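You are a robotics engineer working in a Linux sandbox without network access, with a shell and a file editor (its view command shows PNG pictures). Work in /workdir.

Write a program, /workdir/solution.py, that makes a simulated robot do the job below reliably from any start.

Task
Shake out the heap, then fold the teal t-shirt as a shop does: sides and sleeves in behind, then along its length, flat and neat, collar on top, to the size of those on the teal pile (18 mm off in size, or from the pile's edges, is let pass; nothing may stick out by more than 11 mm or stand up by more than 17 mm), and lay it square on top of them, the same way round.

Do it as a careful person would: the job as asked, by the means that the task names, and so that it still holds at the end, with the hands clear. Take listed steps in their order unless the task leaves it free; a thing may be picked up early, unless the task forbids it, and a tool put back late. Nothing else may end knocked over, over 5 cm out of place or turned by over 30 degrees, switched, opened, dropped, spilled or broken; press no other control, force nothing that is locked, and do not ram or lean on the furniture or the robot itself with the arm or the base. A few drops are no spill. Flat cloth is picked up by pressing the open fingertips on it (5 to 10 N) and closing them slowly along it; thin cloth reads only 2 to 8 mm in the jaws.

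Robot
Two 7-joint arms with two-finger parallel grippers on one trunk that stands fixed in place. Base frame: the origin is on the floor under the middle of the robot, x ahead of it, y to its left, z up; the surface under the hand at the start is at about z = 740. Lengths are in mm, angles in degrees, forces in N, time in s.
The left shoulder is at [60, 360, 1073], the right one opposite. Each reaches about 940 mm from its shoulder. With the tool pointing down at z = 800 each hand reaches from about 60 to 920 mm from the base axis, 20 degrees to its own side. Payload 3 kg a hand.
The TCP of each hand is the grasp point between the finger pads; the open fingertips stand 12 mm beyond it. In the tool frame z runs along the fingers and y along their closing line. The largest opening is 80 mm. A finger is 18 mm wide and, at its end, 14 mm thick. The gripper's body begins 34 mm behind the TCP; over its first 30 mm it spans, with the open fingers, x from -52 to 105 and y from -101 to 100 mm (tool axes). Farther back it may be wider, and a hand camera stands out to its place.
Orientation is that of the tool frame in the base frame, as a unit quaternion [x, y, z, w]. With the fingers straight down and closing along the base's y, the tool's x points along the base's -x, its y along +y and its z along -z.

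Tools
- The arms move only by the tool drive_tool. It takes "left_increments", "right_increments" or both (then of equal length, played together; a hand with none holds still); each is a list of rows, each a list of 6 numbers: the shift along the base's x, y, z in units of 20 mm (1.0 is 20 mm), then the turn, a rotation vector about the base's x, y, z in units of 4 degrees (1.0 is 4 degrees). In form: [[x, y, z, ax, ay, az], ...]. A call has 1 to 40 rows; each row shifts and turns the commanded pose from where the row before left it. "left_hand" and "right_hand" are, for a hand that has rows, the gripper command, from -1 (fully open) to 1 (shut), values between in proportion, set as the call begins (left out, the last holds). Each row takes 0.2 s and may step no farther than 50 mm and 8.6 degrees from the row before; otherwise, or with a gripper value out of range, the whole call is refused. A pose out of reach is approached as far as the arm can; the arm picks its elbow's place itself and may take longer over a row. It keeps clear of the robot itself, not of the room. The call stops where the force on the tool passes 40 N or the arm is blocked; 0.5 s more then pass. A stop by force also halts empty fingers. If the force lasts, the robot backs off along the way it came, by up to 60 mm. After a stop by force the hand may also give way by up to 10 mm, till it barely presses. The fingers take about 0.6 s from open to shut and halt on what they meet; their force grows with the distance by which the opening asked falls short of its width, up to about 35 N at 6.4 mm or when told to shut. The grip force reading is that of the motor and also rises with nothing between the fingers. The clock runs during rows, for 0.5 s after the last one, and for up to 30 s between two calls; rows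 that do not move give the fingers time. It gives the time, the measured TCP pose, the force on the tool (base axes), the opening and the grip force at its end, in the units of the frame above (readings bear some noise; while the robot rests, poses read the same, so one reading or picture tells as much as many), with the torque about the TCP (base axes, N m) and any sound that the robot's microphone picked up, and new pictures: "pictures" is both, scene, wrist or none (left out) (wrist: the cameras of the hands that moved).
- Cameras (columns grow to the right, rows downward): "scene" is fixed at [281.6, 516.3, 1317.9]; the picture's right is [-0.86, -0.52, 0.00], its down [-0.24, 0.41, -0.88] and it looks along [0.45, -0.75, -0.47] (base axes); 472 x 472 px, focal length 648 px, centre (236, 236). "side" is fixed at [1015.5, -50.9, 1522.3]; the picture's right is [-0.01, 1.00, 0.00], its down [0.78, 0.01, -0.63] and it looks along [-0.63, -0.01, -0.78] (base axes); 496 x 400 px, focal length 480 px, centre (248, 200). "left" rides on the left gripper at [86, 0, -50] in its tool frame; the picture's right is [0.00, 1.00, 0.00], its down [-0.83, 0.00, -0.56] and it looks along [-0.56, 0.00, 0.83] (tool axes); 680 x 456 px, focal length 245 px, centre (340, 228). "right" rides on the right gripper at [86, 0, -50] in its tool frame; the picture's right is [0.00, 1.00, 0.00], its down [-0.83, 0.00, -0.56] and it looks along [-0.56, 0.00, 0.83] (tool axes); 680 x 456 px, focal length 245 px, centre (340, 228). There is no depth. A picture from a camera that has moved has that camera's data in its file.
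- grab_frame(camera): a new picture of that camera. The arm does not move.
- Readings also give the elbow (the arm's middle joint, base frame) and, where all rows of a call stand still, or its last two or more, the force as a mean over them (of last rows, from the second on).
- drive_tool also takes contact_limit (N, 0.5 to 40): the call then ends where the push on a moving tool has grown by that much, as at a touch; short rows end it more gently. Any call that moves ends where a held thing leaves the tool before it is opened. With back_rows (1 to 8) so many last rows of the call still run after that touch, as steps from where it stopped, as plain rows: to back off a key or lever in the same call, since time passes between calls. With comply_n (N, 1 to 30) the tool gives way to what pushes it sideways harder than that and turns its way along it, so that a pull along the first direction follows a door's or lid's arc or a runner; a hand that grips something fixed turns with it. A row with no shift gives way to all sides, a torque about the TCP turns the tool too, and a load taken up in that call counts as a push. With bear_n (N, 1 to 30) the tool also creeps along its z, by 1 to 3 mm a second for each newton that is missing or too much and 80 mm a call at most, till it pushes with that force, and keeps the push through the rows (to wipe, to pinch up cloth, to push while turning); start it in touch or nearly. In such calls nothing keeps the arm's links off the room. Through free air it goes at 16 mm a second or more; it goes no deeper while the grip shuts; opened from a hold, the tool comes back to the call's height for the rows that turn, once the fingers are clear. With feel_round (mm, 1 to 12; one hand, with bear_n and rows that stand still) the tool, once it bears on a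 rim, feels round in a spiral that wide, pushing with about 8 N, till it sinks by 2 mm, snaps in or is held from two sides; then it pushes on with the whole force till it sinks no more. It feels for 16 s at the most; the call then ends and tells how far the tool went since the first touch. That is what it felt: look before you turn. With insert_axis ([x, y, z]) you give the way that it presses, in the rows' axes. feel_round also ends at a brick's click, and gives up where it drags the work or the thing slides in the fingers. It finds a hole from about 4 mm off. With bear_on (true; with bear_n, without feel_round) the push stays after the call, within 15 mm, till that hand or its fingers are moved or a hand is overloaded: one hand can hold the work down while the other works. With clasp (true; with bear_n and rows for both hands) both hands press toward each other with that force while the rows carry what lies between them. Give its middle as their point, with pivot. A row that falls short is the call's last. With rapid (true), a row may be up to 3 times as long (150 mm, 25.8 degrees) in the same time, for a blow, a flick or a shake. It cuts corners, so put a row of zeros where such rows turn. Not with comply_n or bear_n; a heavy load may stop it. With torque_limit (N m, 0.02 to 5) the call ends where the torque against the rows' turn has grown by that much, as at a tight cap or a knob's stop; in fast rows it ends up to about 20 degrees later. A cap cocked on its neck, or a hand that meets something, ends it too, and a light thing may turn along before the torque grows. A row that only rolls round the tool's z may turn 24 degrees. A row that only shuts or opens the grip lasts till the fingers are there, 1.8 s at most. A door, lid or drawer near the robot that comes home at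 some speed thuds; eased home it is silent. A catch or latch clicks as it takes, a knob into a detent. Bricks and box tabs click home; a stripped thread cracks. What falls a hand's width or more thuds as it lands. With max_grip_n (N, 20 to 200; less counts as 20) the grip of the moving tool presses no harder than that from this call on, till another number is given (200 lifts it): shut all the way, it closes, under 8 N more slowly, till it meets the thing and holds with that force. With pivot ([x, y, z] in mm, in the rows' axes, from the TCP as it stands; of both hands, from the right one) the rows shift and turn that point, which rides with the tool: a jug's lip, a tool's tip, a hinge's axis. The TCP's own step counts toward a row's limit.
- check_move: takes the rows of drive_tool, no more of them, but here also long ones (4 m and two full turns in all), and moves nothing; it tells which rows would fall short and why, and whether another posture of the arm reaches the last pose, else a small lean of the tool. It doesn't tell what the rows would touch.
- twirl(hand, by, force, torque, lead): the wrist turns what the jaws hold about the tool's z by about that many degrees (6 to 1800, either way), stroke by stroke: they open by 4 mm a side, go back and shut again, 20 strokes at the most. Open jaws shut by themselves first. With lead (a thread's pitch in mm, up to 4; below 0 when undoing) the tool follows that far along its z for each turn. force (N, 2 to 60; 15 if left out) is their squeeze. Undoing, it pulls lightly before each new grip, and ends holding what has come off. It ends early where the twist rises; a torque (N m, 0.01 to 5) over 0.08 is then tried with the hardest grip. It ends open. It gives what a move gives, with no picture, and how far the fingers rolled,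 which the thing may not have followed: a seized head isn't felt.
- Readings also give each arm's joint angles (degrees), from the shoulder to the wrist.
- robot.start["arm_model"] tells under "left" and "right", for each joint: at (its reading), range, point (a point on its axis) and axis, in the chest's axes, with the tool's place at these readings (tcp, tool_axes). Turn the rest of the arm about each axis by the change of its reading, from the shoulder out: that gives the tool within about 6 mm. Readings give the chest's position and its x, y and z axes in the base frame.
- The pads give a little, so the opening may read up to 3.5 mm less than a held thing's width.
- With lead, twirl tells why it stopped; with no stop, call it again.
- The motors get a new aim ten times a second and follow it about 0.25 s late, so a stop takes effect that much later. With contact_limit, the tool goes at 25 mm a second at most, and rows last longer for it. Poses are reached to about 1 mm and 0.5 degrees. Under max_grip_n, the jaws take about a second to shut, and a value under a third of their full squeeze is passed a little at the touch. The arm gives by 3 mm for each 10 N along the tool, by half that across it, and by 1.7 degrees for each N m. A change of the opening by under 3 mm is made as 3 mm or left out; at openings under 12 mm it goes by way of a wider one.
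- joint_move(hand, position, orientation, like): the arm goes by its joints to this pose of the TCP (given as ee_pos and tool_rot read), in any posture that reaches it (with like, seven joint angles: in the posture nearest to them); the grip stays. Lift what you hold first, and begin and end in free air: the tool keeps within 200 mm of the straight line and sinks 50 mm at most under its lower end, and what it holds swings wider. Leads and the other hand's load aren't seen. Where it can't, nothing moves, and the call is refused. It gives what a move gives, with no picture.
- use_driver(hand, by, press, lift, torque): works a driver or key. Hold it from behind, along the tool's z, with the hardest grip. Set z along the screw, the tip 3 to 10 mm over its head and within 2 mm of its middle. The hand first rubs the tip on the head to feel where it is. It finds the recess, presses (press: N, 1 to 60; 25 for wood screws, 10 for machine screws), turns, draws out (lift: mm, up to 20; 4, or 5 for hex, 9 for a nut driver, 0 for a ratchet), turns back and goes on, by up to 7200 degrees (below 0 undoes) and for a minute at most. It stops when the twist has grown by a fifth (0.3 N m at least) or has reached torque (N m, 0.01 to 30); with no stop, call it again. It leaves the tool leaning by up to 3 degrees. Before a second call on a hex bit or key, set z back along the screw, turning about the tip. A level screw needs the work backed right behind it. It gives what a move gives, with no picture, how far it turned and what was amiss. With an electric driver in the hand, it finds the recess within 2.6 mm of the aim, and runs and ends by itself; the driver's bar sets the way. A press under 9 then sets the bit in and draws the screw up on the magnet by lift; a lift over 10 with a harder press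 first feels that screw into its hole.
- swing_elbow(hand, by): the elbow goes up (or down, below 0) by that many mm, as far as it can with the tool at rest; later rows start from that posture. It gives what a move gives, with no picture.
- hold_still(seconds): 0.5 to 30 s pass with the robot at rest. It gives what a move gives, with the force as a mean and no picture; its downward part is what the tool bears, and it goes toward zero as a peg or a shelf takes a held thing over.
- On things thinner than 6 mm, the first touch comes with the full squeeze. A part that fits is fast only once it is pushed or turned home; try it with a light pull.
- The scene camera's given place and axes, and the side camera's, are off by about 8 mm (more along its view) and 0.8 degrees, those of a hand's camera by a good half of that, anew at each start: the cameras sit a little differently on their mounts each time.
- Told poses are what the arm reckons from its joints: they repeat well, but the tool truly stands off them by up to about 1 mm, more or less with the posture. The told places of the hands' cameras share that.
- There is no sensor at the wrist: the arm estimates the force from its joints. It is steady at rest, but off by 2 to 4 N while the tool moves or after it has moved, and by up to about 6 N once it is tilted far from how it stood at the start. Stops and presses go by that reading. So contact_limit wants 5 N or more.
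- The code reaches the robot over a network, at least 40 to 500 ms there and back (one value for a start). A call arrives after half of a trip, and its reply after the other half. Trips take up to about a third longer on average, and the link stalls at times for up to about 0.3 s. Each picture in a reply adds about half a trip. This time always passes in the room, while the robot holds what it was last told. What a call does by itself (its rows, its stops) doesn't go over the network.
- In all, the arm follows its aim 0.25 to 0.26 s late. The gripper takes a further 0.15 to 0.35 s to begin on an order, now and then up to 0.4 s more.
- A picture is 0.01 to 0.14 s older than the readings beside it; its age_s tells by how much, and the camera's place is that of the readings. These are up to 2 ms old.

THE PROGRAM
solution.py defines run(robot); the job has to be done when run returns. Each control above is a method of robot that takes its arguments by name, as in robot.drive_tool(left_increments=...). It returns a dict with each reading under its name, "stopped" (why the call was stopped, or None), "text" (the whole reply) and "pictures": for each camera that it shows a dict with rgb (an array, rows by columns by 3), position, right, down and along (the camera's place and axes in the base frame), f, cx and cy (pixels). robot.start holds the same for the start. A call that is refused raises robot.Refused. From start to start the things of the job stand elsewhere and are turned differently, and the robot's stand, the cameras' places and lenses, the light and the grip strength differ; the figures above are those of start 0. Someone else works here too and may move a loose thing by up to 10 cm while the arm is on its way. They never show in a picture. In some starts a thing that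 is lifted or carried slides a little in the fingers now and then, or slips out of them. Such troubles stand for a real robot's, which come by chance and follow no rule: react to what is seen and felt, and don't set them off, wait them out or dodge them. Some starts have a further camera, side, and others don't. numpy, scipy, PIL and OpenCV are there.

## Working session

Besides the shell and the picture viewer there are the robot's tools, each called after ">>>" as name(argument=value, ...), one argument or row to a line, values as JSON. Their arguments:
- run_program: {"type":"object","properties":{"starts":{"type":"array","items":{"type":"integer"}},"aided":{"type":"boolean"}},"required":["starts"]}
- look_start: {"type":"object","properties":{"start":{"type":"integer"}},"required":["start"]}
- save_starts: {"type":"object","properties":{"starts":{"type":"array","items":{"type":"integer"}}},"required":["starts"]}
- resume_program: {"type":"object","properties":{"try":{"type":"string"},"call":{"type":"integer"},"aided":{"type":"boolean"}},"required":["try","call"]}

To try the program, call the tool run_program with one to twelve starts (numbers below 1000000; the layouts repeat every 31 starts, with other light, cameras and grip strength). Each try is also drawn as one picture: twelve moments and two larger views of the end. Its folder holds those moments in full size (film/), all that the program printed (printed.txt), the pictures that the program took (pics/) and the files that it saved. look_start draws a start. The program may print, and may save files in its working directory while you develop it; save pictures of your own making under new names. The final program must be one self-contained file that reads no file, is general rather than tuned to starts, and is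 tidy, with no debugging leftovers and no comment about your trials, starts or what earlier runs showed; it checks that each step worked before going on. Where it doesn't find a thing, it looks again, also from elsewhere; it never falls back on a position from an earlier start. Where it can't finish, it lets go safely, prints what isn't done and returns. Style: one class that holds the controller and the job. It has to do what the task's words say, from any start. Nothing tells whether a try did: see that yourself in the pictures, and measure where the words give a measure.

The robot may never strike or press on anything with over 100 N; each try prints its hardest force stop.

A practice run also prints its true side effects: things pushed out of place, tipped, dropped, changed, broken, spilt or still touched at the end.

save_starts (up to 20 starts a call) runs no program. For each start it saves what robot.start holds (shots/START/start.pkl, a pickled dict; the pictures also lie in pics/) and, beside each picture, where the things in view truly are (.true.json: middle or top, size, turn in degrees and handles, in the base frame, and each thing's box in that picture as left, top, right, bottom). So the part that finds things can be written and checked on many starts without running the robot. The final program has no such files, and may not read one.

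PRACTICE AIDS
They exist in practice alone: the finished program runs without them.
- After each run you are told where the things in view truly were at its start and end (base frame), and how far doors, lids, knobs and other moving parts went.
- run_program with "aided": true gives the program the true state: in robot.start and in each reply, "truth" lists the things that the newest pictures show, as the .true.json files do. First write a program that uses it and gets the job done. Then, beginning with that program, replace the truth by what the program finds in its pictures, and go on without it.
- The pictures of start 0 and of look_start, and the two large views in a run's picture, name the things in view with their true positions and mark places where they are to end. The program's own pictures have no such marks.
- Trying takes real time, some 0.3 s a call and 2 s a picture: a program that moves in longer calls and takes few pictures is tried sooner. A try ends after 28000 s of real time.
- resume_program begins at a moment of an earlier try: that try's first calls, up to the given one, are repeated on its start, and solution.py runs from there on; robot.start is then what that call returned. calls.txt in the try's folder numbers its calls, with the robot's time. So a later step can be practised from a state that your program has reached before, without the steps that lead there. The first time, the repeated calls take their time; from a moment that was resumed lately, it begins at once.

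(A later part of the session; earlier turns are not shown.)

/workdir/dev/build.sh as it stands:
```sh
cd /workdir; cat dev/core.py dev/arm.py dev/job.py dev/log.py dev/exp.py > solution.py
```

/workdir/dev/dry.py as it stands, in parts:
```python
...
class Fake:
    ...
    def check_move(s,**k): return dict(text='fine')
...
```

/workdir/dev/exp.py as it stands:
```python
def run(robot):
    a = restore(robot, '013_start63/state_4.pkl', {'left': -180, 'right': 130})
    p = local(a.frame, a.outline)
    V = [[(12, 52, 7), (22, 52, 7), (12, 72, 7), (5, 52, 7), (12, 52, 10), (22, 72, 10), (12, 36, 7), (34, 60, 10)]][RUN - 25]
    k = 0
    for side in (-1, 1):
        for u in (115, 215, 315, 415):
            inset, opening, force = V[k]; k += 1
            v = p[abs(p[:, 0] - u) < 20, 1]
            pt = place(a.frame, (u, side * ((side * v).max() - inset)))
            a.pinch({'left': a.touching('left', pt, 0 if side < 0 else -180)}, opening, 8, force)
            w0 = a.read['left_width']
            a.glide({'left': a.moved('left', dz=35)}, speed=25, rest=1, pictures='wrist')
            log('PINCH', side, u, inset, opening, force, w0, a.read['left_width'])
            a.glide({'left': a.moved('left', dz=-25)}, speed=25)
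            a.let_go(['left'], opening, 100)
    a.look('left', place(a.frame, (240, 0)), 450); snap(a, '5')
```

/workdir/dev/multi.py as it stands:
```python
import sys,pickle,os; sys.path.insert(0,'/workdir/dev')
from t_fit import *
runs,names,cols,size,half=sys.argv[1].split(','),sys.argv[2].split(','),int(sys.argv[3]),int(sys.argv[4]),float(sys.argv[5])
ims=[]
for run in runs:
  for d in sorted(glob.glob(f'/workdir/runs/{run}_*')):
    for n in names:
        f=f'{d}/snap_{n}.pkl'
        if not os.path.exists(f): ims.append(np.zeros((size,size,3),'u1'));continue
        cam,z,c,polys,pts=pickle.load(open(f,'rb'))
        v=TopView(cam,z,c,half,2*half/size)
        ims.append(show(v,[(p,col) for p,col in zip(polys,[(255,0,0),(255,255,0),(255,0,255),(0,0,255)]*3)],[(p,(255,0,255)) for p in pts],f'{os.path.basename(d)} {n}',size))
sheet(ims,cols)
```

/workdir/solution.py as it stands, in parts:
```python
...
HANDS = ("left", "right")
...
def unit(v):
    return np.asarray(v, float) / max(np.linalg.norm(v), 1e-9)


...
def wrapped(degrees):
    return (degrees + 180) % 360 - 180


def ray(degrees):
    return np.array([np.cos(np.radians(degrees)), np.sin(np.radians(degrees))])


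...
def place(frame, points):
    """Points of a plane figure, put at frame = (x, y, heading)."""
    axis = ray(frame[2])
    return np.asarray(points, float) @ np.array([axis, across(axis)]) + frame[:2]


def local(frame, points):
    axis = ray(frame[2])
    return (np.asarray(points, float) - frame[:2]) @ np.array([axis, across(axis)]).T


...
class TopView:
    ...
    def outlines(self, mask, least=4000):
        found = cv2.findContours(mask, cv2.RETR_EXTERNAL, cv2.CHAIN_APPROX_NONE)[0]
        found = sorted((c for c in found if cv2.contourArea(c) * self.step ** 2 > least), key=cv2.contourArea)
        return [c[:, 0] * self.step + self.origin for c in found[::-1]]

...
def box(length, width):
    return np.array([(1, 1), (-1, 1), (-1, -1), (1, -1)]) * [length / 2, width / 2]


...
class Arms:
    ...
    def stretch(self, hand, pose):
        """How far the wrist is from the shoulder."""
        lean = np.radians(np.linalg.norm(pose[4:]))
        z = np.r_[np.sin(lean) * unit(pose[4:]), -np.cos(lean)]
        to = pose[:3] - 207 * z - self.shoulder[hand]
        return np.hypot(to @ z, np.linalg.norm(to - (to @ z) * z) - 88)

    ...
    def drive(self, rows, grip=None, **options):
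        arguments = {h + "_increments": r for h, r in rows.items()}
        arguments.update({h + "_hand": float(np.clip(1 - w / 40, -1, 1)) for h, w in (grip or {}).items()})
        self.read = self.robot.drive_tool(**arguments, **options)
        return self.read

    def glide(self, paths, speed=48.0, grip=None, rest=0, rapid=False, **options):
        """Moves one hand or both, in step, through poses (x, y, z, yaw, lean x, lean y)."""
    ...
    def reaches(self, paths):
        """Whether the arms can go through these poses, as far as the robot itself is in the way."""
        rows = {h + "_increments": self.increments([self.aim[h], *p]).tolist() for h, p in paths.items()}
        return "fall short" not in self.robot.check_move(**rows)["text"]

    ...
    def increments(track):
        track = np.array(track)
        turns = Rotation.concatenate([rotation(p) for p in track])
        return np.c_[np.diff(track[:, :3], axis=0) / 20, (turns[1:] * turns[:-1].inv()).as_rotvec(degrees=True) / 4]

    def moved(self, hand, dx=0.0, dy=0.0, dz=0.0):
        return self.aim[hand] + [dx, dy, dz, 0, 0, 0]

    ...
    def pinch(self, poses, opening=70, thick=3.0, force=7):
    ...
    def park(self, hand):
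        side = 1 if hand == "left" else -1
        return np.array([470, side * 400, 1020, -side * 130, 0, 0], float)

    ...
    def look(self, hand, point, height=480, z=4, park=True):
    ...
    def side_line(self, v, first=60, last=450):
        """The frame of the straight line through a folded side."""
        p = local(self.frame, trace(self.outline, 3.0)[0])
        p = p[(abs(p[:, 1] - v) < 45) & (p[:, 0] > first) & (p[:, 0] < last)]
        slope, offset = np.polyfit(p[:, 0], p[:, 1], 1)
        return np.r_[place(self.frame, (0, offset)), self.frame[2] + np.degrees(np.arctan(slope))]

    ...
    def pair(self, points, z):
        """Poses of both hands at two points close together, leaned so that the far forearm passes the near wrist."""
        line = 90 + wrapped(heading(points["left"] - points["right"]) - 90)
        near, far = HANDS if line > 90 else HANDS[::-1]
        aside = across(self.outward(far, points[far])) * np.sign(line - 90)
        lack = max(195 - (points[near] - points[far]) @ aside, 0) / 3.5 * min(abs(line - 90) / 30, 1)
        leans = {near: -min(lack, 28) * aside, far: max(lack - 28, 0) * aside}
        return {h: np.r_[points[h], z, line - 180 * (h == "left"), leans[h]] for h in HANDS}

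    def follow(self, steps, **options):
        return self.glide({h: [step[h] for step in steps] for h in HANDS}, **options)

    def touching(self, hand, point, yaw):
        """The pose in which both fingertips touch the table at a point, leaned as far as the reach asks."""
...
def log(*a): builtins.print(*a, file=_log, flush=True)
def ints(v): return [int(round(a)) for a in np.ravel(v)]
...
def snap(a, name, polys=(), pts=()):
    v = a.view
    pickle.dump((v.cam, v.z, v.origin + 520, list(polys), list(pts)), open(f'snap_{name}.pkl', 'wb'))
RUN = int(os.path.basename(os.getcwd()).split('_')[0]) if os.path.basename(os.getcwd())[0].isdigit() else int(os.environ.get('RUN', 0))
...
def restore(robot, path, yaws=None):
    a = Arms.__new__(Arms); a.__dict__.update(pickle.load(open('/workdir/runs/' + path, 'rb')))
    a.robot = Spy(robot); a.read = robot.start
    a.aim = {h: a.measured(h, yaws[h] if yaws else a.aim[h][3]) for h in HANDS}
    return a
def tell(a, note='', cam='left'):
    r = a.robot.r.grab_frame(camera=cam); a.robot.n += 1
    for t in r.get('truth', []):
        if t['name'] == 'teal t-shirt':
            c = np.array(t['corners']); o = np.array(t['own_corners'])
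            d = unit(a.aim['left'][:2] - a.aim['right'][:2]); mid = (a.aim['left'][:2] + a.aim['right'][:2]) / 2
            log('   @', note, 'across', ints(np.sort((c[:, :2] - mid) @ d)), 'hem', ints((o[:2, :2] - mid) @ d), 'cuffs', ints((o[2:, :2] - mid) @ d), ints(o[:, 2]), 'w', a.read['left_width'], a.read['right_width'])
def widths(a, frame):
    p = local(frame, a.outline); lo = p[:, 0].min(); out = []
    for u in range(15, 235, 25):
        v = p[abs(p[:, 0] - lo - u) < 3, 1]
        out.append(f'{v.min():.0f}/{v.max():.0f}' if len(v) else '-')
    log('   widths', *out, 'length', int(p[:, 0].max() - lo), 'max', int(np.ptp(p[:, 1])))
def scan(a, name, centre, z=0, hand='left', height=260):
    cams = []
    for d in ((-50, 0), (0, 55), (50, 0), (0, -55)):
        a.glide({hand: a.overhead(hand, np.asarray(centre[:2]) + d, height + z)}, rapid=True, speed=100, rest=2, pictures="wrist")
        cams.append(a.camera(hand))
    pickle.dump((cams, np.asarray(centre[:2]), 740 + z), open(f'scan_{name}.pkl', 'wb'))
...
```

View /tmp/m.png

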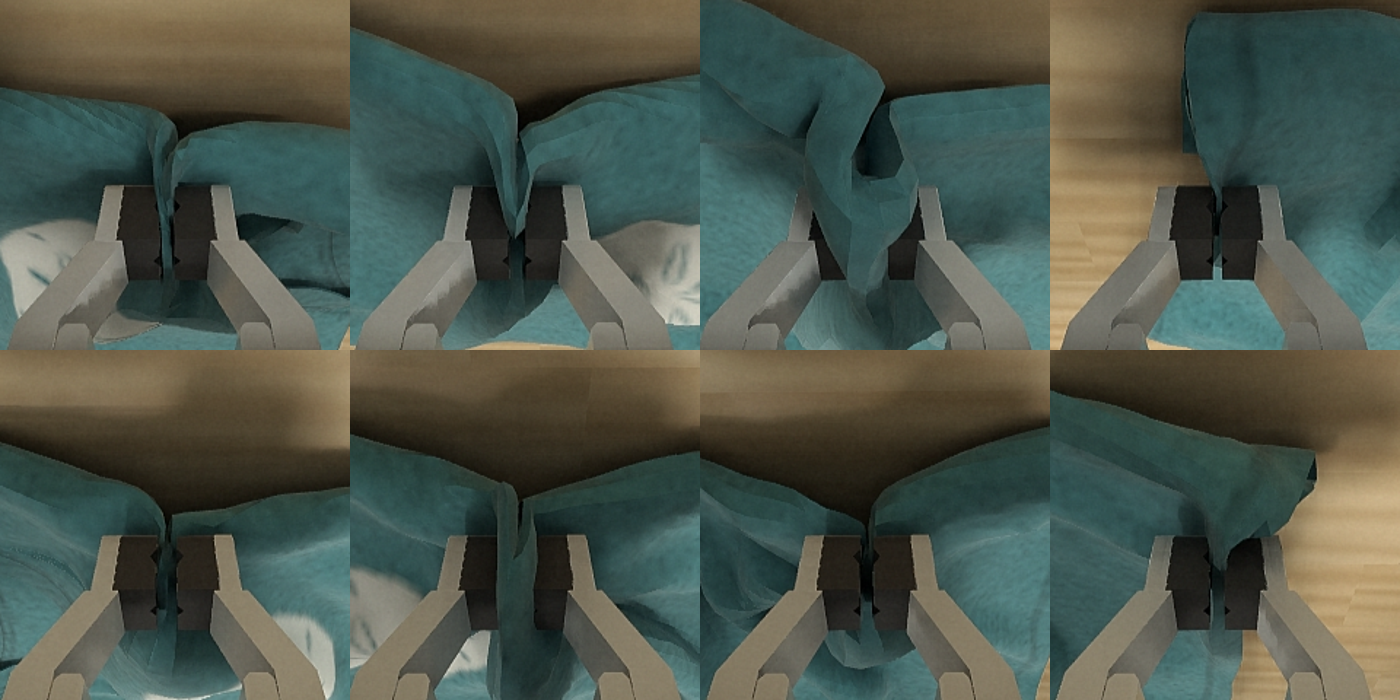

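```bash
cd /workdir; python3 - <<'EOF'
s=open('dev/exp_024.py').read()
head=s[:s.index('def run(robot)')]
open('dev/exp.py','w').write(head+'''
def run(robot):
    a = restore(robot, '013_start63/state_4.pkl', {'left': -180, 'right': 130})
    inset, opening, force, span, roll, shift, pitch = [(18, 76, 9, 60, 15, 8, 35), (18, 76, 9, 70, 15, 8, 0)][RUN - 26]
    frame = (a.side_line(-102) + a.side_line(102)) / 2
    p = local(frame, a.outline)
    u = (p[:, 0].min() + np.median(p[(p[:, 0] > p[:, 0].max() - 30) & (abs(p[:, 1]) < 80), 0])) / 2 + 2 - shift
    v = p[abs(p[:, 0] - u) < 20, 1]
    f0 = np.r_[place(frame, (u, (v.max() + v.min()) / 2)), wrapped(frame[2] + 180)]; half = np.ptp(v) / 2 - inset
    log('strip', f0, half, 'collar half', u - p[:, 0].min(), 'hem half', p[:, 0].max() - u)
    low = pair(a, f0, half, 790)
    a.pinch({'left': a.touching('left', low['left'][:2], f0[2] - 90)}, opening, 8, force)
    a.glide({'left': [a.moved('left', dz=15), low['left']]}, speed=25)
    a.pinch({'right': a.touching('right', low['right'][:2], f0[2] + 90)}, opening, 8, force)
    a.glide({'right': a.moved('right', dz=20)}, speed=25)
    top = a.table_z + 41
    def on(u): return np.r_[place(a.pile, (u, 0)), a.pile[2]]
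    wait = np.r_[place(a.pile, (60, 200)), a.pile[2]]
    way = unit(np.array([600, 0]) - f0[:2])
    f1 = f0 + np.r_[60 * way, -8]
    steps = [pair(a, f0, half, 800), pair(a, (f0 + f1) / 2, span + 10, 920, 12), pair(a, f1, span + 5, 1030, roll)]
    steps += [pair(a, f1 + (wait - f1) * p, span, top + 275, roll) for p in (0.33, 0.66, 1)] + [pair(a, on(126), span, top + 275, roll)]
    log(a.reaches({h: [s[h] for s in steps] for h in HANDS}))
    a.follow(steps, speed=32, rest=3, pictures='wrist'); tell(a, 'hover')
    a.follow([pair(a, on(126), span, top + 235, roll), pair(a, on(0), span, top + 112, roll, pitch / 2), pair(a, on(-78), span, top + 46, roll, pitch), pair(a, on(-88), half, top + 30, 0, pitch)], speed=(42, 42, 30, 14))
    a.drive({h: [[0] * 6] for h in HANDS}, {h: 44 for h in HANDS})
    a.glide({h: a.aim[h] + np.r_[-70 * np.sin(np.radians(pitch)) * ray(a.pile[2]), 70, 0, 0, 0] for h in HANDS}, speed=40)
    def see(name):
        v = a.look('right', a.pile[:2] + [50, 0], 420, z=52)
        a.outline = v.outlines(v.teal)[0]
        widths(a, a.pile); snap(a, name, [place(a.pile, box(*a.pile_size))])
    see('5')
    path = []; speeds = []
    for u, v in ((20, 0), (20, 60), (20, -60), (-45, -65), (-45, -22), (-45, 22), (-45, 65)):
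        p = place(a.pile, (u, v))
        path += [np.r_[p, top + 52, 90 + a.pile[2], 0, 0], np.r_[p, top + 19, 90 + a.pile[2], 0, 0], np.r_[p, top + 19, 90 + a.pile[2], 0, 0], np.r_[p, top + 52, 90 + a.pile[2], 0, 0]]; speeds += [45, 17, 10, 35]
    a.glide({'right': path}, speed=speeds, grip={'right': 80})
    see('6')
    scan(a, 'p', a.pile[:2] + [30, 0], 41, 'right')
''')
EOF
sh dev/build.sh; python3 -c "import ast;ast.parse(open('solution.py').read())"
```

```text
(no output)
```

>>> resume_program(
  try="013_start63",
  call=50,
  aided=true,
)

```text
start 63: the program ran to its end; ended at 169 s after 21 calls; force stops 0; side effects: none; picture: runs/026_start63/film.png
truly, at the start (base frame, mm): teal t-shirt middle [431.0, -31.0, 770.0], its own corners (two of the hem, then the upper outer ends) [[354.0, -8.0, 742.0], [419.0, -59.0, 745.0], [416.0, -116.0, 741.0], [379.0, 60.0, 741.0]], the middle of its top edge [529.0, -60.0, 749.0], 18% lying open; folded teal t-shirt middle [476.0, -321.0, 771.0], turned -90.0 degrees; folded teal t-shirt middle [485.0, -317.0, 750.0], turned -92.0 degrees
truly, at the end (base frame, mm): teal t-shirt middle [515.0, -289.0, 800.0], its own corners (two of the hem, then the upper outer ends) [[586.0, -281.0, 789.0], [522.0, -269.0, 783.0], [640.0, -347.0, 741.0], [522.0, -297.0, 817.0]], the middle of its top edge [584.0, -295.0, 783.0], 21% lying open; folded teal t-shirt middle [476.0, -321.0, 771.0], turned -90.0 degrees; folded teal t-shirt middle [485.0, -317.0, 750.0], turned -92.0 degrees
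```

>>> resume_program(
  try="013_start63",
  call=50,
  aided=true,
)

```text
start 63: the program ran to its end; ended at 181 s after 22 calls; force stops 0; side effects: none; picture: runs/027_start63/film.png
truly, at the start (base frame, mm): teal t-shirt middle [431.0, -31.0, 770.0], its own corners (two of the hem, then the upper outer ends) [[354.0, -8.0, 742.0], [419.0, -59.0, 745.0], [416.0, -116.0, 741.0], [379.0, 60.0, 741.0]], the middle of its top edge [529.0, -60.0, 749.0], 18% lying open; folded teal t-shirt middle [476.0, -321.0, 771.0], turned -90.0 degrees; folded teal t-shirt middle [485.0, -317.0, 750.0], turned -92.0 degrees
truly, at the end (base frame, mm): teal t-shirt middle [510.0, -259.0, 791.0], its own corners (two of the hem, then the upper outer ends) [[579.0, -245.0, 786.0], [547.0, -277.0, 783.0], [649.0, -338.0, 741.0], [516.0, -274.0, 802.0]], the middle of its top edge [584.0, -252.0, 792.0], 26% lying open; folded teal t-shirt middle [476.0, -321.0, 771.0], turned -90.0 degrees; folded teal t-shirt middle [485.0, -317.0, 750.0], turned -92.0 degrees
```

```bash
cd /workdir; cut -c1-170 runs/026_*/log.txt | head -34; echo; grep -E "pinch.* r1 |@|widths| T |!" runs/027_*/log.txt | cut -c1-170 | head -12; python3 dev/hmap.py 2 026:p 027:p; cp /tmp/m.png /tmp/h.png; python3 dev/multi.py 026,027 5,6 4 380 190
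```

```text
strip [448.50260753 270.13321829  88.87867299] 84.39142827999913 collar half 237.81941954318194 hem half 255.58079691815814
#1 pinch r11 t=131.6 (3.2/2) l:[364, 271, 785] F[0, -2, 0] w75.5
#2 pinch r2 t=132.8 (1.2/3) l:[364, 271, 760] F[0, -1, -2] w75.5
#3 pinch/_run_code r1 t=135.8 (3.0/19) l:[365, 272, 757] F[1, 3, 10] w7.8
#4 _run_code r3 t=137.2 (1.4/10) l:[364, 271, 790] F[1, -1, -3] w7.7
#5 pinch r11 t=139.8 (2.6/16) r:[533, 259, 844] F[0, 2, -2] w75.8
     ! right hand out of reach, approached as far as the arm can: row 8 (row 8: the arm would meet the other arm; short by 9.0 mm and 1.0 degrees)
#6 pinch r7 t=142.0 (2.2/15) r:[532, 262, 820] F[0, 1, 0] w75.8
     ! right hand out of reach, approached as far as the arm can: row 3 (row 3: the arm would meet the other arm; short by 12.0 mm and 0.0 degrees)
#7 pinch/_run_code r1 t=143.6 (1.6/10) r:[532, 262, 820] F[0, 2, 0] w0.0
#8 _run_code r1 t=144.5 (0.9/6) r:[532, 262, 840] F[1, 1, -2] w0.0
#9 reaches/_run_code check_move right hand would fall short: row 1 (row 1: the arm would meet the other arm; short by 23.0 mm and 0.0 degrees; another posture of the arm 
False
#10 follow r34 t=152.4 (7.9/53) l:[604, -266, 1056] F[2, -1, -3] w7.2 r:[602, -386, 1059] F[0, 4, -2] w0.0
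      C [494, -279, 788] [568, -374, 840] [690, -341, 774] [660, -238, 819] [120, 126]
      T [601, -296, 829] [522, -269, 783] [645, -358, 743] [612, -309, 910] n [624, -305, 844] 0.11 1074.0 
   @ hover across [-47, 2, 43, 97] hem [33, 53] cuffs [-23, 20] [829, 783, 742, 909] w 7.2 0.0
#12 follow r13 t=156.4 (4.0/28) l:[392, -235, 811] F[2, 1, -1] w7.2 r:[387, -403, 815] F[0, 4, 0] w0.0
#13 _run_code/_run_module_as_main r1 t=158.0 (1.6/12) l:[392, -235, 811] F[0, 1, -3] w44.2 r:[387, -403, 815] F[0, 4, 0] w43.7
#14 _run_code r3 t=159.7 (1.7/7) l:[365, -233, 858] F[1, 1, -4] w44.2 r:[367, -402, 847] F[1, 3, 2] w43.7
     ! right hand out of reach, approached as far as the arm can: row 2 (row 2: the arm would meet the robot's body; short by 15.0 mm and 0.0 degrees)
#15 look/see r8 t=161.2 (1.5/2) l:[379, -144, 880] F[0, 1, -2] w80.0 r:[367, -402, 847] F[1, 3, 0] w79.7
     ! right hand out of reach, approached as far as the arm can: row 1 (row 1: the arm would meet the robot's body; short by 36.0 mm and 13.0 degrees)
      C [381, -222, 807] [422, -321, 794] [650, -374, 748] [631, -238, 767] [107, 234]
      T [586, -281, 789] [522, -269, 783] [640, -347, 741] [522, -297, 817] n [584, -295, 783] 0.21 841.0 
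   widths -110/48 -119/187 -121/209 -121/213 -118/213 -116/192 -109/187 -84/181 -70/179 length 347 max 335
#16 _run_code r40 t=162.5 (1.3/1) r:[367, -402, 847] F[1, 3, 0] w79.7
     ! right hand out of reach, approached as far as the arm can: row 1 (row 1: the arm would meet the robot's body; short by 31.0 mm and 7.0 degrees)
#17 look/see r7 t=163.6 (1.1/2) l:[395, -52, 904] F[1, 0, -2] w80.0 r:[368, -402, 848] F[0, 3, 0] w79.7
     ! right hand out of reach, approached as far as the arm can: row 1 (row 1: the arm would meet the robot's body; short by 42.0 mm and 15.0 degrees)
      C [381, -222, 807] [422, -321, 794] [650, -374, 748] [631, -238, 767] [107, 234]
      T [586, -281, 789] [522, -269, 783] [640, -347, 741] [522, -297, 817] n [584, -295, 783] 0.21 841.0 
   widths -110/48 -119/187 -121/207 -121/210 -118/210 -116/189 -109/183 -84/178 -70/176 length 343 max 333
#18 scan r6 t=164.9 (1.3/2) r:[367, -402, 848] F[0, 3, 0] w79.7

#3 pinch/_run_code r1 t=135.7 (2.9/25) l:[364, 272, 757] F[1, 3, 10] w7.8
     ! right hand out of reach, approached as far as the arm can: row 8 (row 8: the arm would meet the other arm; short by 12.0 mm and 1.0 degrees)
     ! right hand out of reach, approached as far as the arm can: row 3 (row 3: the arm would meet the other arm; short by 12.0 mm and 0.0 degrees)
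#7 pinch/_run_code r1 t=144.0 (2.1/13) r:[532, 260, 817] F[1, 2, -1] w0.0
      T [593, -292, 828] [546, -278, 783] [668, -330, 746] [600, -304, 915] n [614, -294, 846] 0.11 1076.0 
   @ hover across [-59, 30, 41, 100] hem [33, 45] cuffs [-1, 22] [829, 783, 745, 915] w 7.4 0.0
     ! right hand out of reach, approached as far as the arm can: row 2 (row 2: the arm would meet the robot's body; short by 29.0 mm and 0.0 degrees)
     ! right hand out of reach, approached as far as the arm can: row 1 (row 1: the arm would meet the robot's body; short by 34.0 mm and 14.0 degrees)
      T [572, -273, 786] [546, -278, 783] [646, -342, 741] [515, -294, 806] n [579, -290, 788] 0.23 840.0 
   widths -106/188 -114/180 -118/171 -119/159 -118/158 -116/156 -109/152 -89/155 -80/82 length 259 max 307
      T [579, -245, 786] [547, -277, 783] [649, -338, 741] [516, -274, 802] n [584, -252, 792] 0.26 829.0 
   widths -91/120 -92/118 -96/104 -98/84 -97/85 -98/87 -95/115 -93/132 -80/124 length 283 max 232
026_start63/scan_p.pkl [-6.  6. 25. 41. 51. 61.]
027_start63/scan_p.pkl [-8.  6. 19. 31. 38. 48.]
```

View /tmp/m.png

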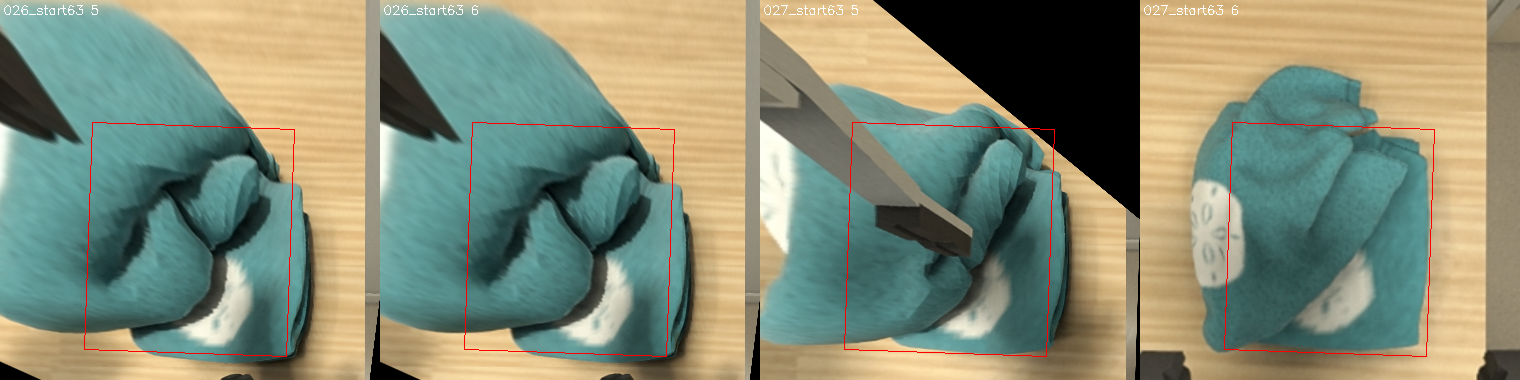

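View /tmp/h.png

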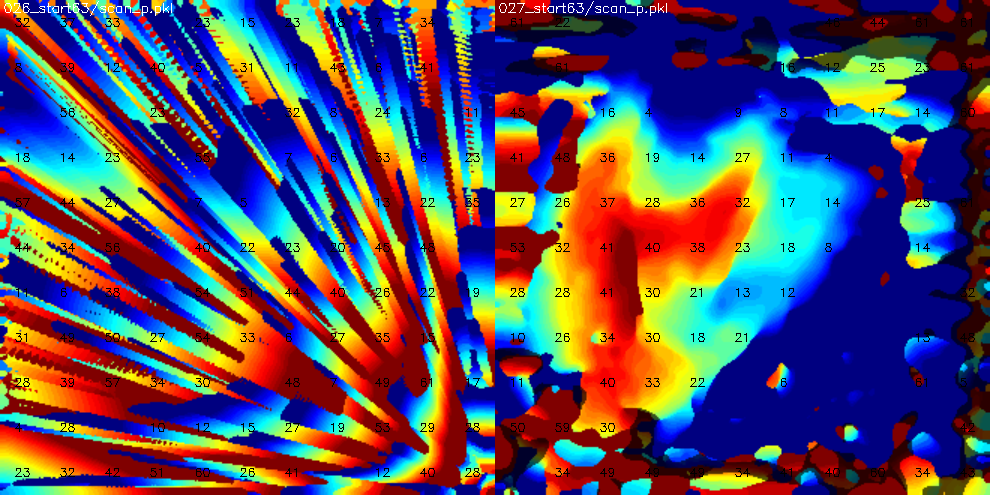

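```bash
cd /workdir; cp dev/exp.py dev/exp_026.py; cat dev/kin.py; grep "check_move" runs/026*/log.txt; python3 - <<'EOF'
s=open('dev/exp_026.py').read()
head=s[:s.index('def run(robot)')].replace('min(lack, 28)','min(lack, 45)').replace('max(lack - 28, 0)','max(lack - 45, 0)')
open('dev/exp.py','w').write(head+'''
import re
def run(robot):
    a = Arms(robot)
    a.glide({'left': [600, 200, 1200, -90, 0, 0], 'right': [560, -220, 1200, 90, 0, 0]}, rapid=True, speed=100)
    a.glide({'left': [450, 300, 1000, 0, 0, 0], 'right': a.park('right')}, rapid=True, speed=100)
    up = np.array([0, 0, 1, 0, 0, 0])
    def chk(steps):
        rows = {h + "_increments": a.increments([a.aim[h], *[s[h] for s in steps]]).tolist() for h in HANDS}
        t = robot.check_move(**rows)['text']
        if 'fall short' not in t: return 'ok'
        return ';'.join(f"{r}:{w.replace('the arm would meet the ','').replace('(1 is at the shoulder)','')[:14]}:{float(m):.0f}" for r, w, m in re.findall(r'row (\\d+): ([^;]*); short by ([\\d.]+)', t)[:2]) or t[:200]
    for x in (450, 500, 560, 612):
        for y in (120, 200, 270):
            for skew in (0, 20):
                out = []
                for room in (190, 215, 240, 265):
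                    f0 = np.array([x, y, 90. - skew]); half = 84
                    low = pair(a, f0, half, 790, room=room)
                    r = a.touching('right', low['right'][:2], f0[2] + 90)
                    f1 = f0 + np.r_[60 * unit(np.array([600, 0]) - f0[:2]), -8]
                    steps = [{'left': low['left'], 'right': a.aim['right']}, {'left': low['left'], 'right': r + 90 * up}, {'left': low['left'], 'right': r},
                             pair(a, f0, half, 800, room=room), pair(a, (f0 + f1) / 2, 70, 920, 12, room=room), pair(a, f1, 65, 1030, 15, room=room)]
                    steps += [pair(a, f1 + (np.array([640, 0, 0]) - f1) * p, 60, 1056, 15, room=room) for p in (0.33, 0.66, 1)]
                    out.append(chk(steps))
                log(x, y, skew, 'rlean', int(np.linalg.norm(r[4:])), int(a.stretch('right', r)), '|', ' | '.join(out))
    piles = {0:(652,-269),1:(476,-321),3:(588,-266),4:(532,-153),5:(665,-284),6:(596,-388),9:(642,-212),11:(692,-214),12:(624,-320),13:(773,-313),14:(728,-337),15:(591,-352),17:(689,-209),18:(581,-131),19:(604,-359)}
    for k, p in piles.items():
        def on(u): return np.array([p[0] + u, p[1], 0.])
        top = 781; out = []
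        for room in (190, 230):
            steps = [pair(a, np.array([560, 100, 45.]), 60, 1056, 15, room=room), pair(a, np.array([640, 0, 0.]), 60, 1056, 15, room=room), pair(a, on(126), 60, top + 275, 15, room=room), pair(a, on(126), 60, top + 235, 15, room=room), pair(a, on(0), 60, top + 112, 15, 15, room=room), pair(a, on(-78), 60, top + 46, 15, 30, room=room), pair(a, on(-88), 84, top + 30, 0, 30, room=room)]
            out.append(chk(steps))
        log('pile', k, ints(steps[3]['left'][3:]), int(a.stretch('left', steps[3]['left'])), ints(steps[4]['left'][3:]), '|', ' | '.join(out))
''')
EOF
sh dev/build.sh; python3 -c "import ast;ast.parse(open('solution.py').read())"
```

```text
import numpy as np,pickle
from scipy.spatial.transform import Rotation as R
from scipy.optimize import least_squares
S=pickle.load(open('/workdir/shots/0/start.pkl','rb'))
DOWN=R.from_quat([0,1,0,0])
def ori(yaw=0,pitch=0,roll=0):
    return R.from_euler('z',yaw,degrees=True)*R.from_euler('y',pitch,degrees=True)*R.from_euler('x',roll,degrees=True)*DOWN
def fk(h,q):
    m=S['arm_model'][h]
    Rm=np.eye(3);t=np.zeros(3)
    for a,p,q0,qi in zip(m['axis'],m['point'],m['at'],q):
        a=np.array(a);p=np.array(p)
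        r=R.from_rotvec(a/np.linalg.norm(a)*np.radians(qi-q0)).as_matrix()
        t=t+Rm@(p-r@p);Rm=Rm@r
    return Rm@np.array(m['tcp'])+t+[0,0,1073],Rm@np.array(m['tool_axes']).T
def ik(h,p,rot,q0=None):
    m=S['arm_model'][h];rg=np.array(m['range'],float);rg[3,0]=27
    q0=np.array(m['at']) if q0 is None else q0
    def f(q):
        a,b=fk(h,q)
        return np.r_[a-p,np.degrees(R.from_matrix(b@rot.as_matrix().T).as_rotvec())*5,0.002*(q-q0)]
    r=least_squares(f,np.clip(q0,rg[:,0]+1,rg[:,1]-1),bounds=(rg[:,0],rg[:,1]),max_nfev=40)
    return r.x,np.linalg.norm(r.fun[:6])
if __name__=='__main__':
    for z in (752,850,1000,1200,1300,1400,1500,1600):
        out=[]
        for pitch in (0,-20,-35,-50,-70,-90):
            lo,hi=300,1100
            for _ in range(7):
                mid=(lo+hi)/2
                if ik('left',[60+mid,360,z],ori(0,pitch))[1]<1.5: lo=mid
                else: hi=mid
            out.append(round(lo))
        print(z,out)
#9 reaches/_run_code check_move right hand would fall short: row 1 (row 1: the arm would meet the other arm; short by 23.0 mm and 0.0 degrees; another posture of the arm reaches the last pose)
```

>>> run_program(
  starts=[1],
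  aided=true,
)

```text
start 1: the program ran to its end; ended at 32 s after 128 calls; force stops 0; side effects: none; picture: runs/028_start1/film.png
truly, at the start (base frame, mm): teal t-shirt middle [431.0, -31.0, 770.0], its own corners (two of the hem, then the upper outer ends) [[354.0, -8.0, 742.0], [419.0, -59.0, 745.0], [416.0, -116.0, 741.0], [379.0, 60.0, 741.0]], the middle of its top edge [529.0, -60.0, 749.0], 18% lying open; folded teal t-shirt middle [476.0, -321.0, 771.0], turned -90.0 degrees; folded teal t-shirt middle [485.0, -317.0, 750.0], turned -92.0 degrees
truly, at the end (base frame, mm): teal t-shirt middle [431.0, -31.0, 770.0], its own corners (two of the hem, then the upper outer ends) [[354.0, -8.0, 742.0], [419.0, -59.0, 745.0], [416.0, -116.0, 741.0], [379.0, 60.0, 741.0]], the middle of its top edge [529.0, -60.0, 749.0], 18% lying open; folded teal t-shirt middle [476.0, -321.0, 771.0], turned -90.0 degrees; folded teal t-shirt middle [485.0, -317.0, 750.0], turned -92.0 degrees
```

```bash
cd /workdir; cat runs/028_*/log.txt | cut -c1-220
```

```text
450 120 0 rlean 0 597 | ok | ok | ok | ok
450 120 20 rlean 0 574 | ok | ok | ok | ok
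450 200 0 rlean 0 655 | ok | 8:other arm:12 | ok | ok
450 200 20 rlean 0 631 | ok | ok | 8:other arm:68 | ok
450 270 0 rlean 0 709 | 5:the arm can't :80 | 2:other arm:50 | 8:other arm:37 | ok
450 270 20 rlean 0 684 | ok | ok | 5:other arm:104 | ok
500 120 0 rlean 0 633 | ok | ok | ok | ok
500 120 20 rlean 0 610 | ok | ok | ok | ok
500 200 0 rlean 0 688 | ok | ok | ok | ok
500 200 20 rlean 0 664 | ok | ok | ok | ok
500 270 0 rlean 14 711 | 5:other arm:94;2:other arm:114 | 5:other arm:104;3:other arm:31 | 5:other arm:15;3:other arm:17 | 5:robot's body:4;4:the arm is str:23
500 270 20 rlean 3 711 | ok | ok | ok | ok
560 120 0 rlean 0 677 | ok | ok | ok | ok
560 120 20 rlean 0 656 | ok | ok | ok | ok
560 200 0 rlean 8 710 | 3:other arm:22 | 4:the arm is str:10 | 4:the arm is str:9 | 4:the arm is str:10
560 200 20 rlean 0 707 | ok | ok | ok | ok
560 270 0 rlean 32 721 | 2:other arm:171 | 2:other arm:113 | 2:other arm:67 | 2:other arm:24
560 270 20 rlean 32 724 | 2:other arm:86 | 2:other arm:127 | 5:other arm:108;2:other arm:98 | 5:other arm:63;2:other arm:58
612 120 0 rlean 3 709 | ok | ok | ok | ok
612 120 20 rlean 0 697 | ok | ok | ok | ok
612 200 0 rlean 27 710 | 2:other arm:119 | 2:other arm:101 | 2:other arm:53 | 3:other arm:75
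612 200 20 rlean 25 711 | 5:other arm:118;2:other arm:49 | 2:other arm:86 | 2:other arm:77 | 2:other arm:25
612 270 0 rlean 32 753 | 5:other arm:69;2:other arm:146 | 2:other arm:120 | 2:other arm:73 | 2:other arm:26
612 270 20 rlean 32 756 | 5:other arm:56;2:other arm:105 | 5:other arm:118;2:other arm:111 | 5:other arm:123;2:the arm is str:28 | 5:other arm:110;2:the arm is str:28
pile 0 [-81, 31, -32] 710 [-88, 15, -17] | ok | ok
pile 1 [-90, 0, -16] 705 [-88, 15, -17] | ok | ok
pile 3 [-88, 12, -22] 710 [-88, 15, -17] | ok | ok
pile 4 [-90, 1, -18] 636 [-87, 16, -19] | ok | ok
pile 5 [-62, 54, -45] 714 [-88, 15, -16] | ok | ok
pile 6 [-65, 48, -51] 733 [-88, 16, -17] | 3:the arm is str:12 | 3:the arm is str:13
pile 9 [-87, 16, -23] 710 [-88, 15, -17] | ok | ok
pile 11 [-81, 33, -29] 710 [-88, 15, -17] | ok | ok
pile 12 [-77, 36, -38] 710 [-88, 15, -16] | ok | ok
pile 13 [-61, 56, -42] 817 [-62, 53, -46] | 3:the arm is str:103 | 3:the arm is str:102
pile 14 [-62, 54, -45] 796 [-63, 51, -48] | 3:the arm is str:81 | 3:the arm is str:80
pile 15 [-78, 33, -38] 710 [-88, 15, -17] | ok | ok
pile 17 [-82, 30, -28] 710 [-88, 15, -17] | ok | ok
pile 18 [-90, 1, -18] 665 [-87, 16, -19] | ok | ok
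pile 19 [-64, 49, -50] 718 [-88, 15, -17] | ok | ok
```

```bash
cd /workdir; for f in runs/01[234]_*/log.txt; do grep -B1 "^     !" $f | grep -v "^--" | paste - - | awk -v f=$(basename $(dirname $f)) '{print f, $0}' | sed -E 's/r[0-9]+ t=[0-9.]+ \([0-9./]+\)//; s/ F\[[^]]*\]//g; s/, approached as far as the arm can//; s/ +/ /g' | cut -c1-230; done | grep -v "fold_length\|transfer\|pinch_pair\|pinch_across\|follow" | head -50; echo; for f in runs/01[23]_*/log.txt; do echo $(basename $(dirname $f)) $(grep "^fit" $f | awk '{printf "%.2f ", $2}'); done
```

```text
012_start16 #15 pinch/diagonal r:[665, 123, 753] w5.8	 ! stopped in row 1 (right hand): the force on the tool passed its limit at 40 N (the readings are from after the stop); the commanded pose is now the measured one
012_start35 #15 pinch/diagonal r:[536, 161, 752] w22.2	 ! stopped in row 1 (right hand): the force on the tool passed its limit at 40 N (the readings are from after the stop); the commanded pose is now the measured one
012_start4 #15 pinch/diagonal r:[518, 161, 753] w2.8	 ! stopped in row 1 (right hand): the force on the tool passed its limit at 40 N (the readings are from after the stop); the commanded pose is now the measured one
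012_start47 #8 pinch/diagonal l:[546, 98, 753] w6.2	 ! stopped in row 1 (left hand): the force on the tool passed its limit at 40 N (the readings are from after the stop); the commanded pose is now the measured one
012_start49 ! stopped in row 16 (left hand): the arm was blocked (arm near the other arm); the commanded pose is now the measured one	
012_start78 #8 pinch/diagonal l:[543, 98, 753] w10.2	 ! stopped in row 1 (left hand): the force on the tool passed its limit at 40 N (the readings are from after the stop); the commanded pose is now the measured one
012_start78 ! right hand out of reach: row 9 (row 9: the arm would meet the other arm; short by 11.0 mm and 0.0 degrees)	 ! stopped in row 9 (left hand): the arm was blocked (arm near the other arm); the commanded pose is now the 
013_start1 #8 pinch/diagonal l:[364, 64, 752] w4.6	 ! stopped in row 1 (left hand): the force on the tool passed its limit at 40 N (the readings are from after the stop); the commanded pose is now the measured one
013_start1 #77 look l:[469, 400, 1022] w80.0 r:[410, -327, 1027] w80.0	 ! right hand out of reach: row 7 (row 7: the arm would meet the robot's body; short by 12.0 mm and 5.0 degrees)
013_start101 #8 pinch/diagonal l:[455, 91, 752] w9.4	 ! stopped in row 1 (left hand): the force on the tool passed its limit at 40 N (the readings are from after the stop); the commanded pose is now the measured one
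013_start125 #15 pinch/diagonal r:[533, 94, 752] w3.2	 ! stopped in row 1 (right hand): the force on the tool passed its limit at 40 N (the readings are from after the stop); the commanded pose is now the measured one
013_start125 #77 look l:[469, 400, 1020] w79.9 r:[409, -327, 1027] w79.9	 ! right hand out of reach: row 7 (row 7: the arm would meet the robot's body; short by 8.0 mm and 5.0 degrees)
013_start156 #8 pinch/diagonal l:[363, 63, 752] w6.5	 ! stopped in row 1 (left hand): the force on the tool passed its limit at 40 N (the readings are from after the stop); the commanded pose is now the measured one
013_start156 #16 pinch/diagonal r:[531, 79, 755] w36.4	 ! stopped in row 1 (right hand): the force on the tool passed its limit at 40 N (the readings are from after the stop); the commanded pose is now the measured one
013_start156 #17 pinch/diagonal r:[531, 79, 753] w3.1	 ! stopped in row 1 (right hand): the force on the tool passed its limit at 40 N (the readings are from after the stop); the commanded pose is now the measured one
013_start156 #78 look l:[470, 400, 1021] w79.6 r:[410, -328, 1024] w79.9	 ! right hand out of reach: row 7 (row 7: the arm would meet the robot's body; short by 13.0 mm and 6.0 degrees)
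013_start163 #8 pinch/diagonal l:[457, 90, 752] w4.8	 ! stopped in row 1 (left hand): the force on the tool passed its limit at 40 N (the readings are from after the stop); the commanded pose is now the measured one
013_start32 #76 look l:[471, 398, 1021] w79.4 r:[411, -329, 1022] w80.2	 ! right hand out of reach: row 7 (row 7: the arm would meet the robot's body; short by 15.0 mm and 7.0 degrees)
013_start63 #76 look l:[468, 400, 1019] w79.8 r:[409, -330, 1022] w80.0	 ! right hand out of reach: row 7 (row 7: the arm would meet the robot's body; short by 13.0 mm and 6.0 degrees)
013_start70 #8 pinch/diagonal l:[457, 91, 752] w4.7	 ! stopped in row 1 (left hand): the force on the tool passed its limit at 40 N (the readings are from after the stop); the commanded pose is now the measured one
013_start8 #22 pinch/spread l:[343, 261, 808] w43.5	 ! left hand out of reach: row 7 (row 7: joint 4 at its end (1 is at the shoulder); short by 28.0 mm and 0.0 degrees)
013_start8 #23 pinch/spread l:[343, 261, 808] w43.5	 ! stopped in row 1 (left hand): the arm was blocked (arm near the robot's body); the commanded pose is now the measured one
013_start94 #8 pinch/diagonal l:[362, 64, 752] w5.1	 ! stopped in row 1 (left hand): the force on the tool passed its limit at 40 N (the readings are from after the stop); the commanded pose is now the measured one
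013_start94 #77 look l:[470, 400, 1023] w79.6 r:[412, -330, 1019] w80.0	 ! right hand out of reach: row 7 (row 7: the arm would meet the robot's body; short by 18.0 mm and 8.0 degrees)
014_start156 #15 pinch/diagonal r:[523, 92, 753] w16.3	 ! stopped in row 1 (right hand): the force on the tool passed its limit at 40 N (the readings are from after the stop); the commanded pose is now the measured one
014_start156 ! right hand out of reach: row 1 (row 1: the arm would meet the other arm; short by 20.0 mm and 5.0 degrees)	 ! stopped in row 1 (left hand): the arm was blocked (arm near the other arm); the commanded pose is now the
014_start158 #8 pinch/diagonal l:[481, 116, 753] w10.7	 ! stopped in row 1 (left hand): the force on the tool passed its limit at 40 N (the readings are from after the stop); the commanded pose is now the measured one
014_start158 ! right hand out of reach: row 1 (row 1: the arm would meet the other arm; short by 19.0 mm and 6.0 degrees)	 ! stopped in row 1 (left hand): the arm was blocked (arm near the other arm); the commanded pose is now the
014_start32 #8 pinch/diagonal l:[364, 63, 753] w5.3	 ! stopped in row 1 (left hand): the force on the tool passed its limit at 40 N (the readings are from after the stop); the commanded pose is now the measured one
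014_start32 ! the left forearm leant on something, up to 4 N	 ! stopped in row 1 (left hand): the arm was blocked (arm near the other arm); the commanded pose is now the measured one
014_start34 ! right hand out of reach: row 1 (row 1: the arm would meet the other arm; short by 18.0 mm and 6.0 degrees)	 ! stopped in row 1 (left hand): the arm was blocked (arm near the other arm); the commanded pose is now the 
014_start63 #15 pinch/diagonal l:[578, 122, 752] w5.3	 ! stopped in row 1 (left hand): the force on the tool passed its limit at 40 N (the readings are from after the stop); the commanded pose is now the measured one
014_start94 #8 pinch/diagonal l:[361, 62, 752] w5.1	 ! stopped in row 1 (left hand): the force on the tool passed its limit at 40 N (the readings are from after the stop); the commanded pose is now the measured one
014_start94 ! left hand out of reach: row 2 (row 2: the arm would meet the other arm; short by 16.0 mm and 6.0 degrees)	#78 look l:[469, 399, 1020] w80.0 r:[402, -317, 1030] w80.0
014_start94 ! right hand out of reach: row 6 (row 6: the arm would meet the robot's body; short by 5.0 mm and 4.0 degrees)	
014_start96 ! right hand out of reach: row 1 (row 1: the arm would meet the other arm; short by 18.0 mm and 6.0 degrees)	 ! stopped in row 1 (left hand): the arm was blocked (arm near the other arm); the commanded pose is now the 

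012_start0 0.54 0.21
012_start16 0.53 0.21
012_start18 0.52 0.67 0.97 0.95
012_start31 0.53 0.55 0.97 0.93
012_start35 0.53 0.62 0.98 0.95
012_start4 0.54 0.67 0.99 0.95
012_start47 0.49 0.53 0.93 0.97
012_start49 0.53 0.57 0.99 0.96
012_start62 0.53 0.55 0.97 0.99
012_start66 0.51 0.62 0.83 0.97
012_start78 0.50 0.49 0.98 0.94
012_start80 0.48 0.55 0.99 0.98
013_start1 0.51 0.52 1.00 0.97
013_start101 0.55 0.64 0.98 0.97
013_start125 0.53 0.57 0.99 0.98
013_start132 0.52 0.56 0.98 0.96
013_start156 0.57 0.63 0.86 0.92
013_start163 0.52 0.70 0.99 0.96
013_start32 0.53 0.63 0.99 0.95
013_start39 0.24
013_start63 0.51 0.58 0.99 0.93
013_start70 0.51 0.57 0.97 0.98
013_start8 0.51 0.24
013_start94 0.54 0.66 0.97 0.93
```

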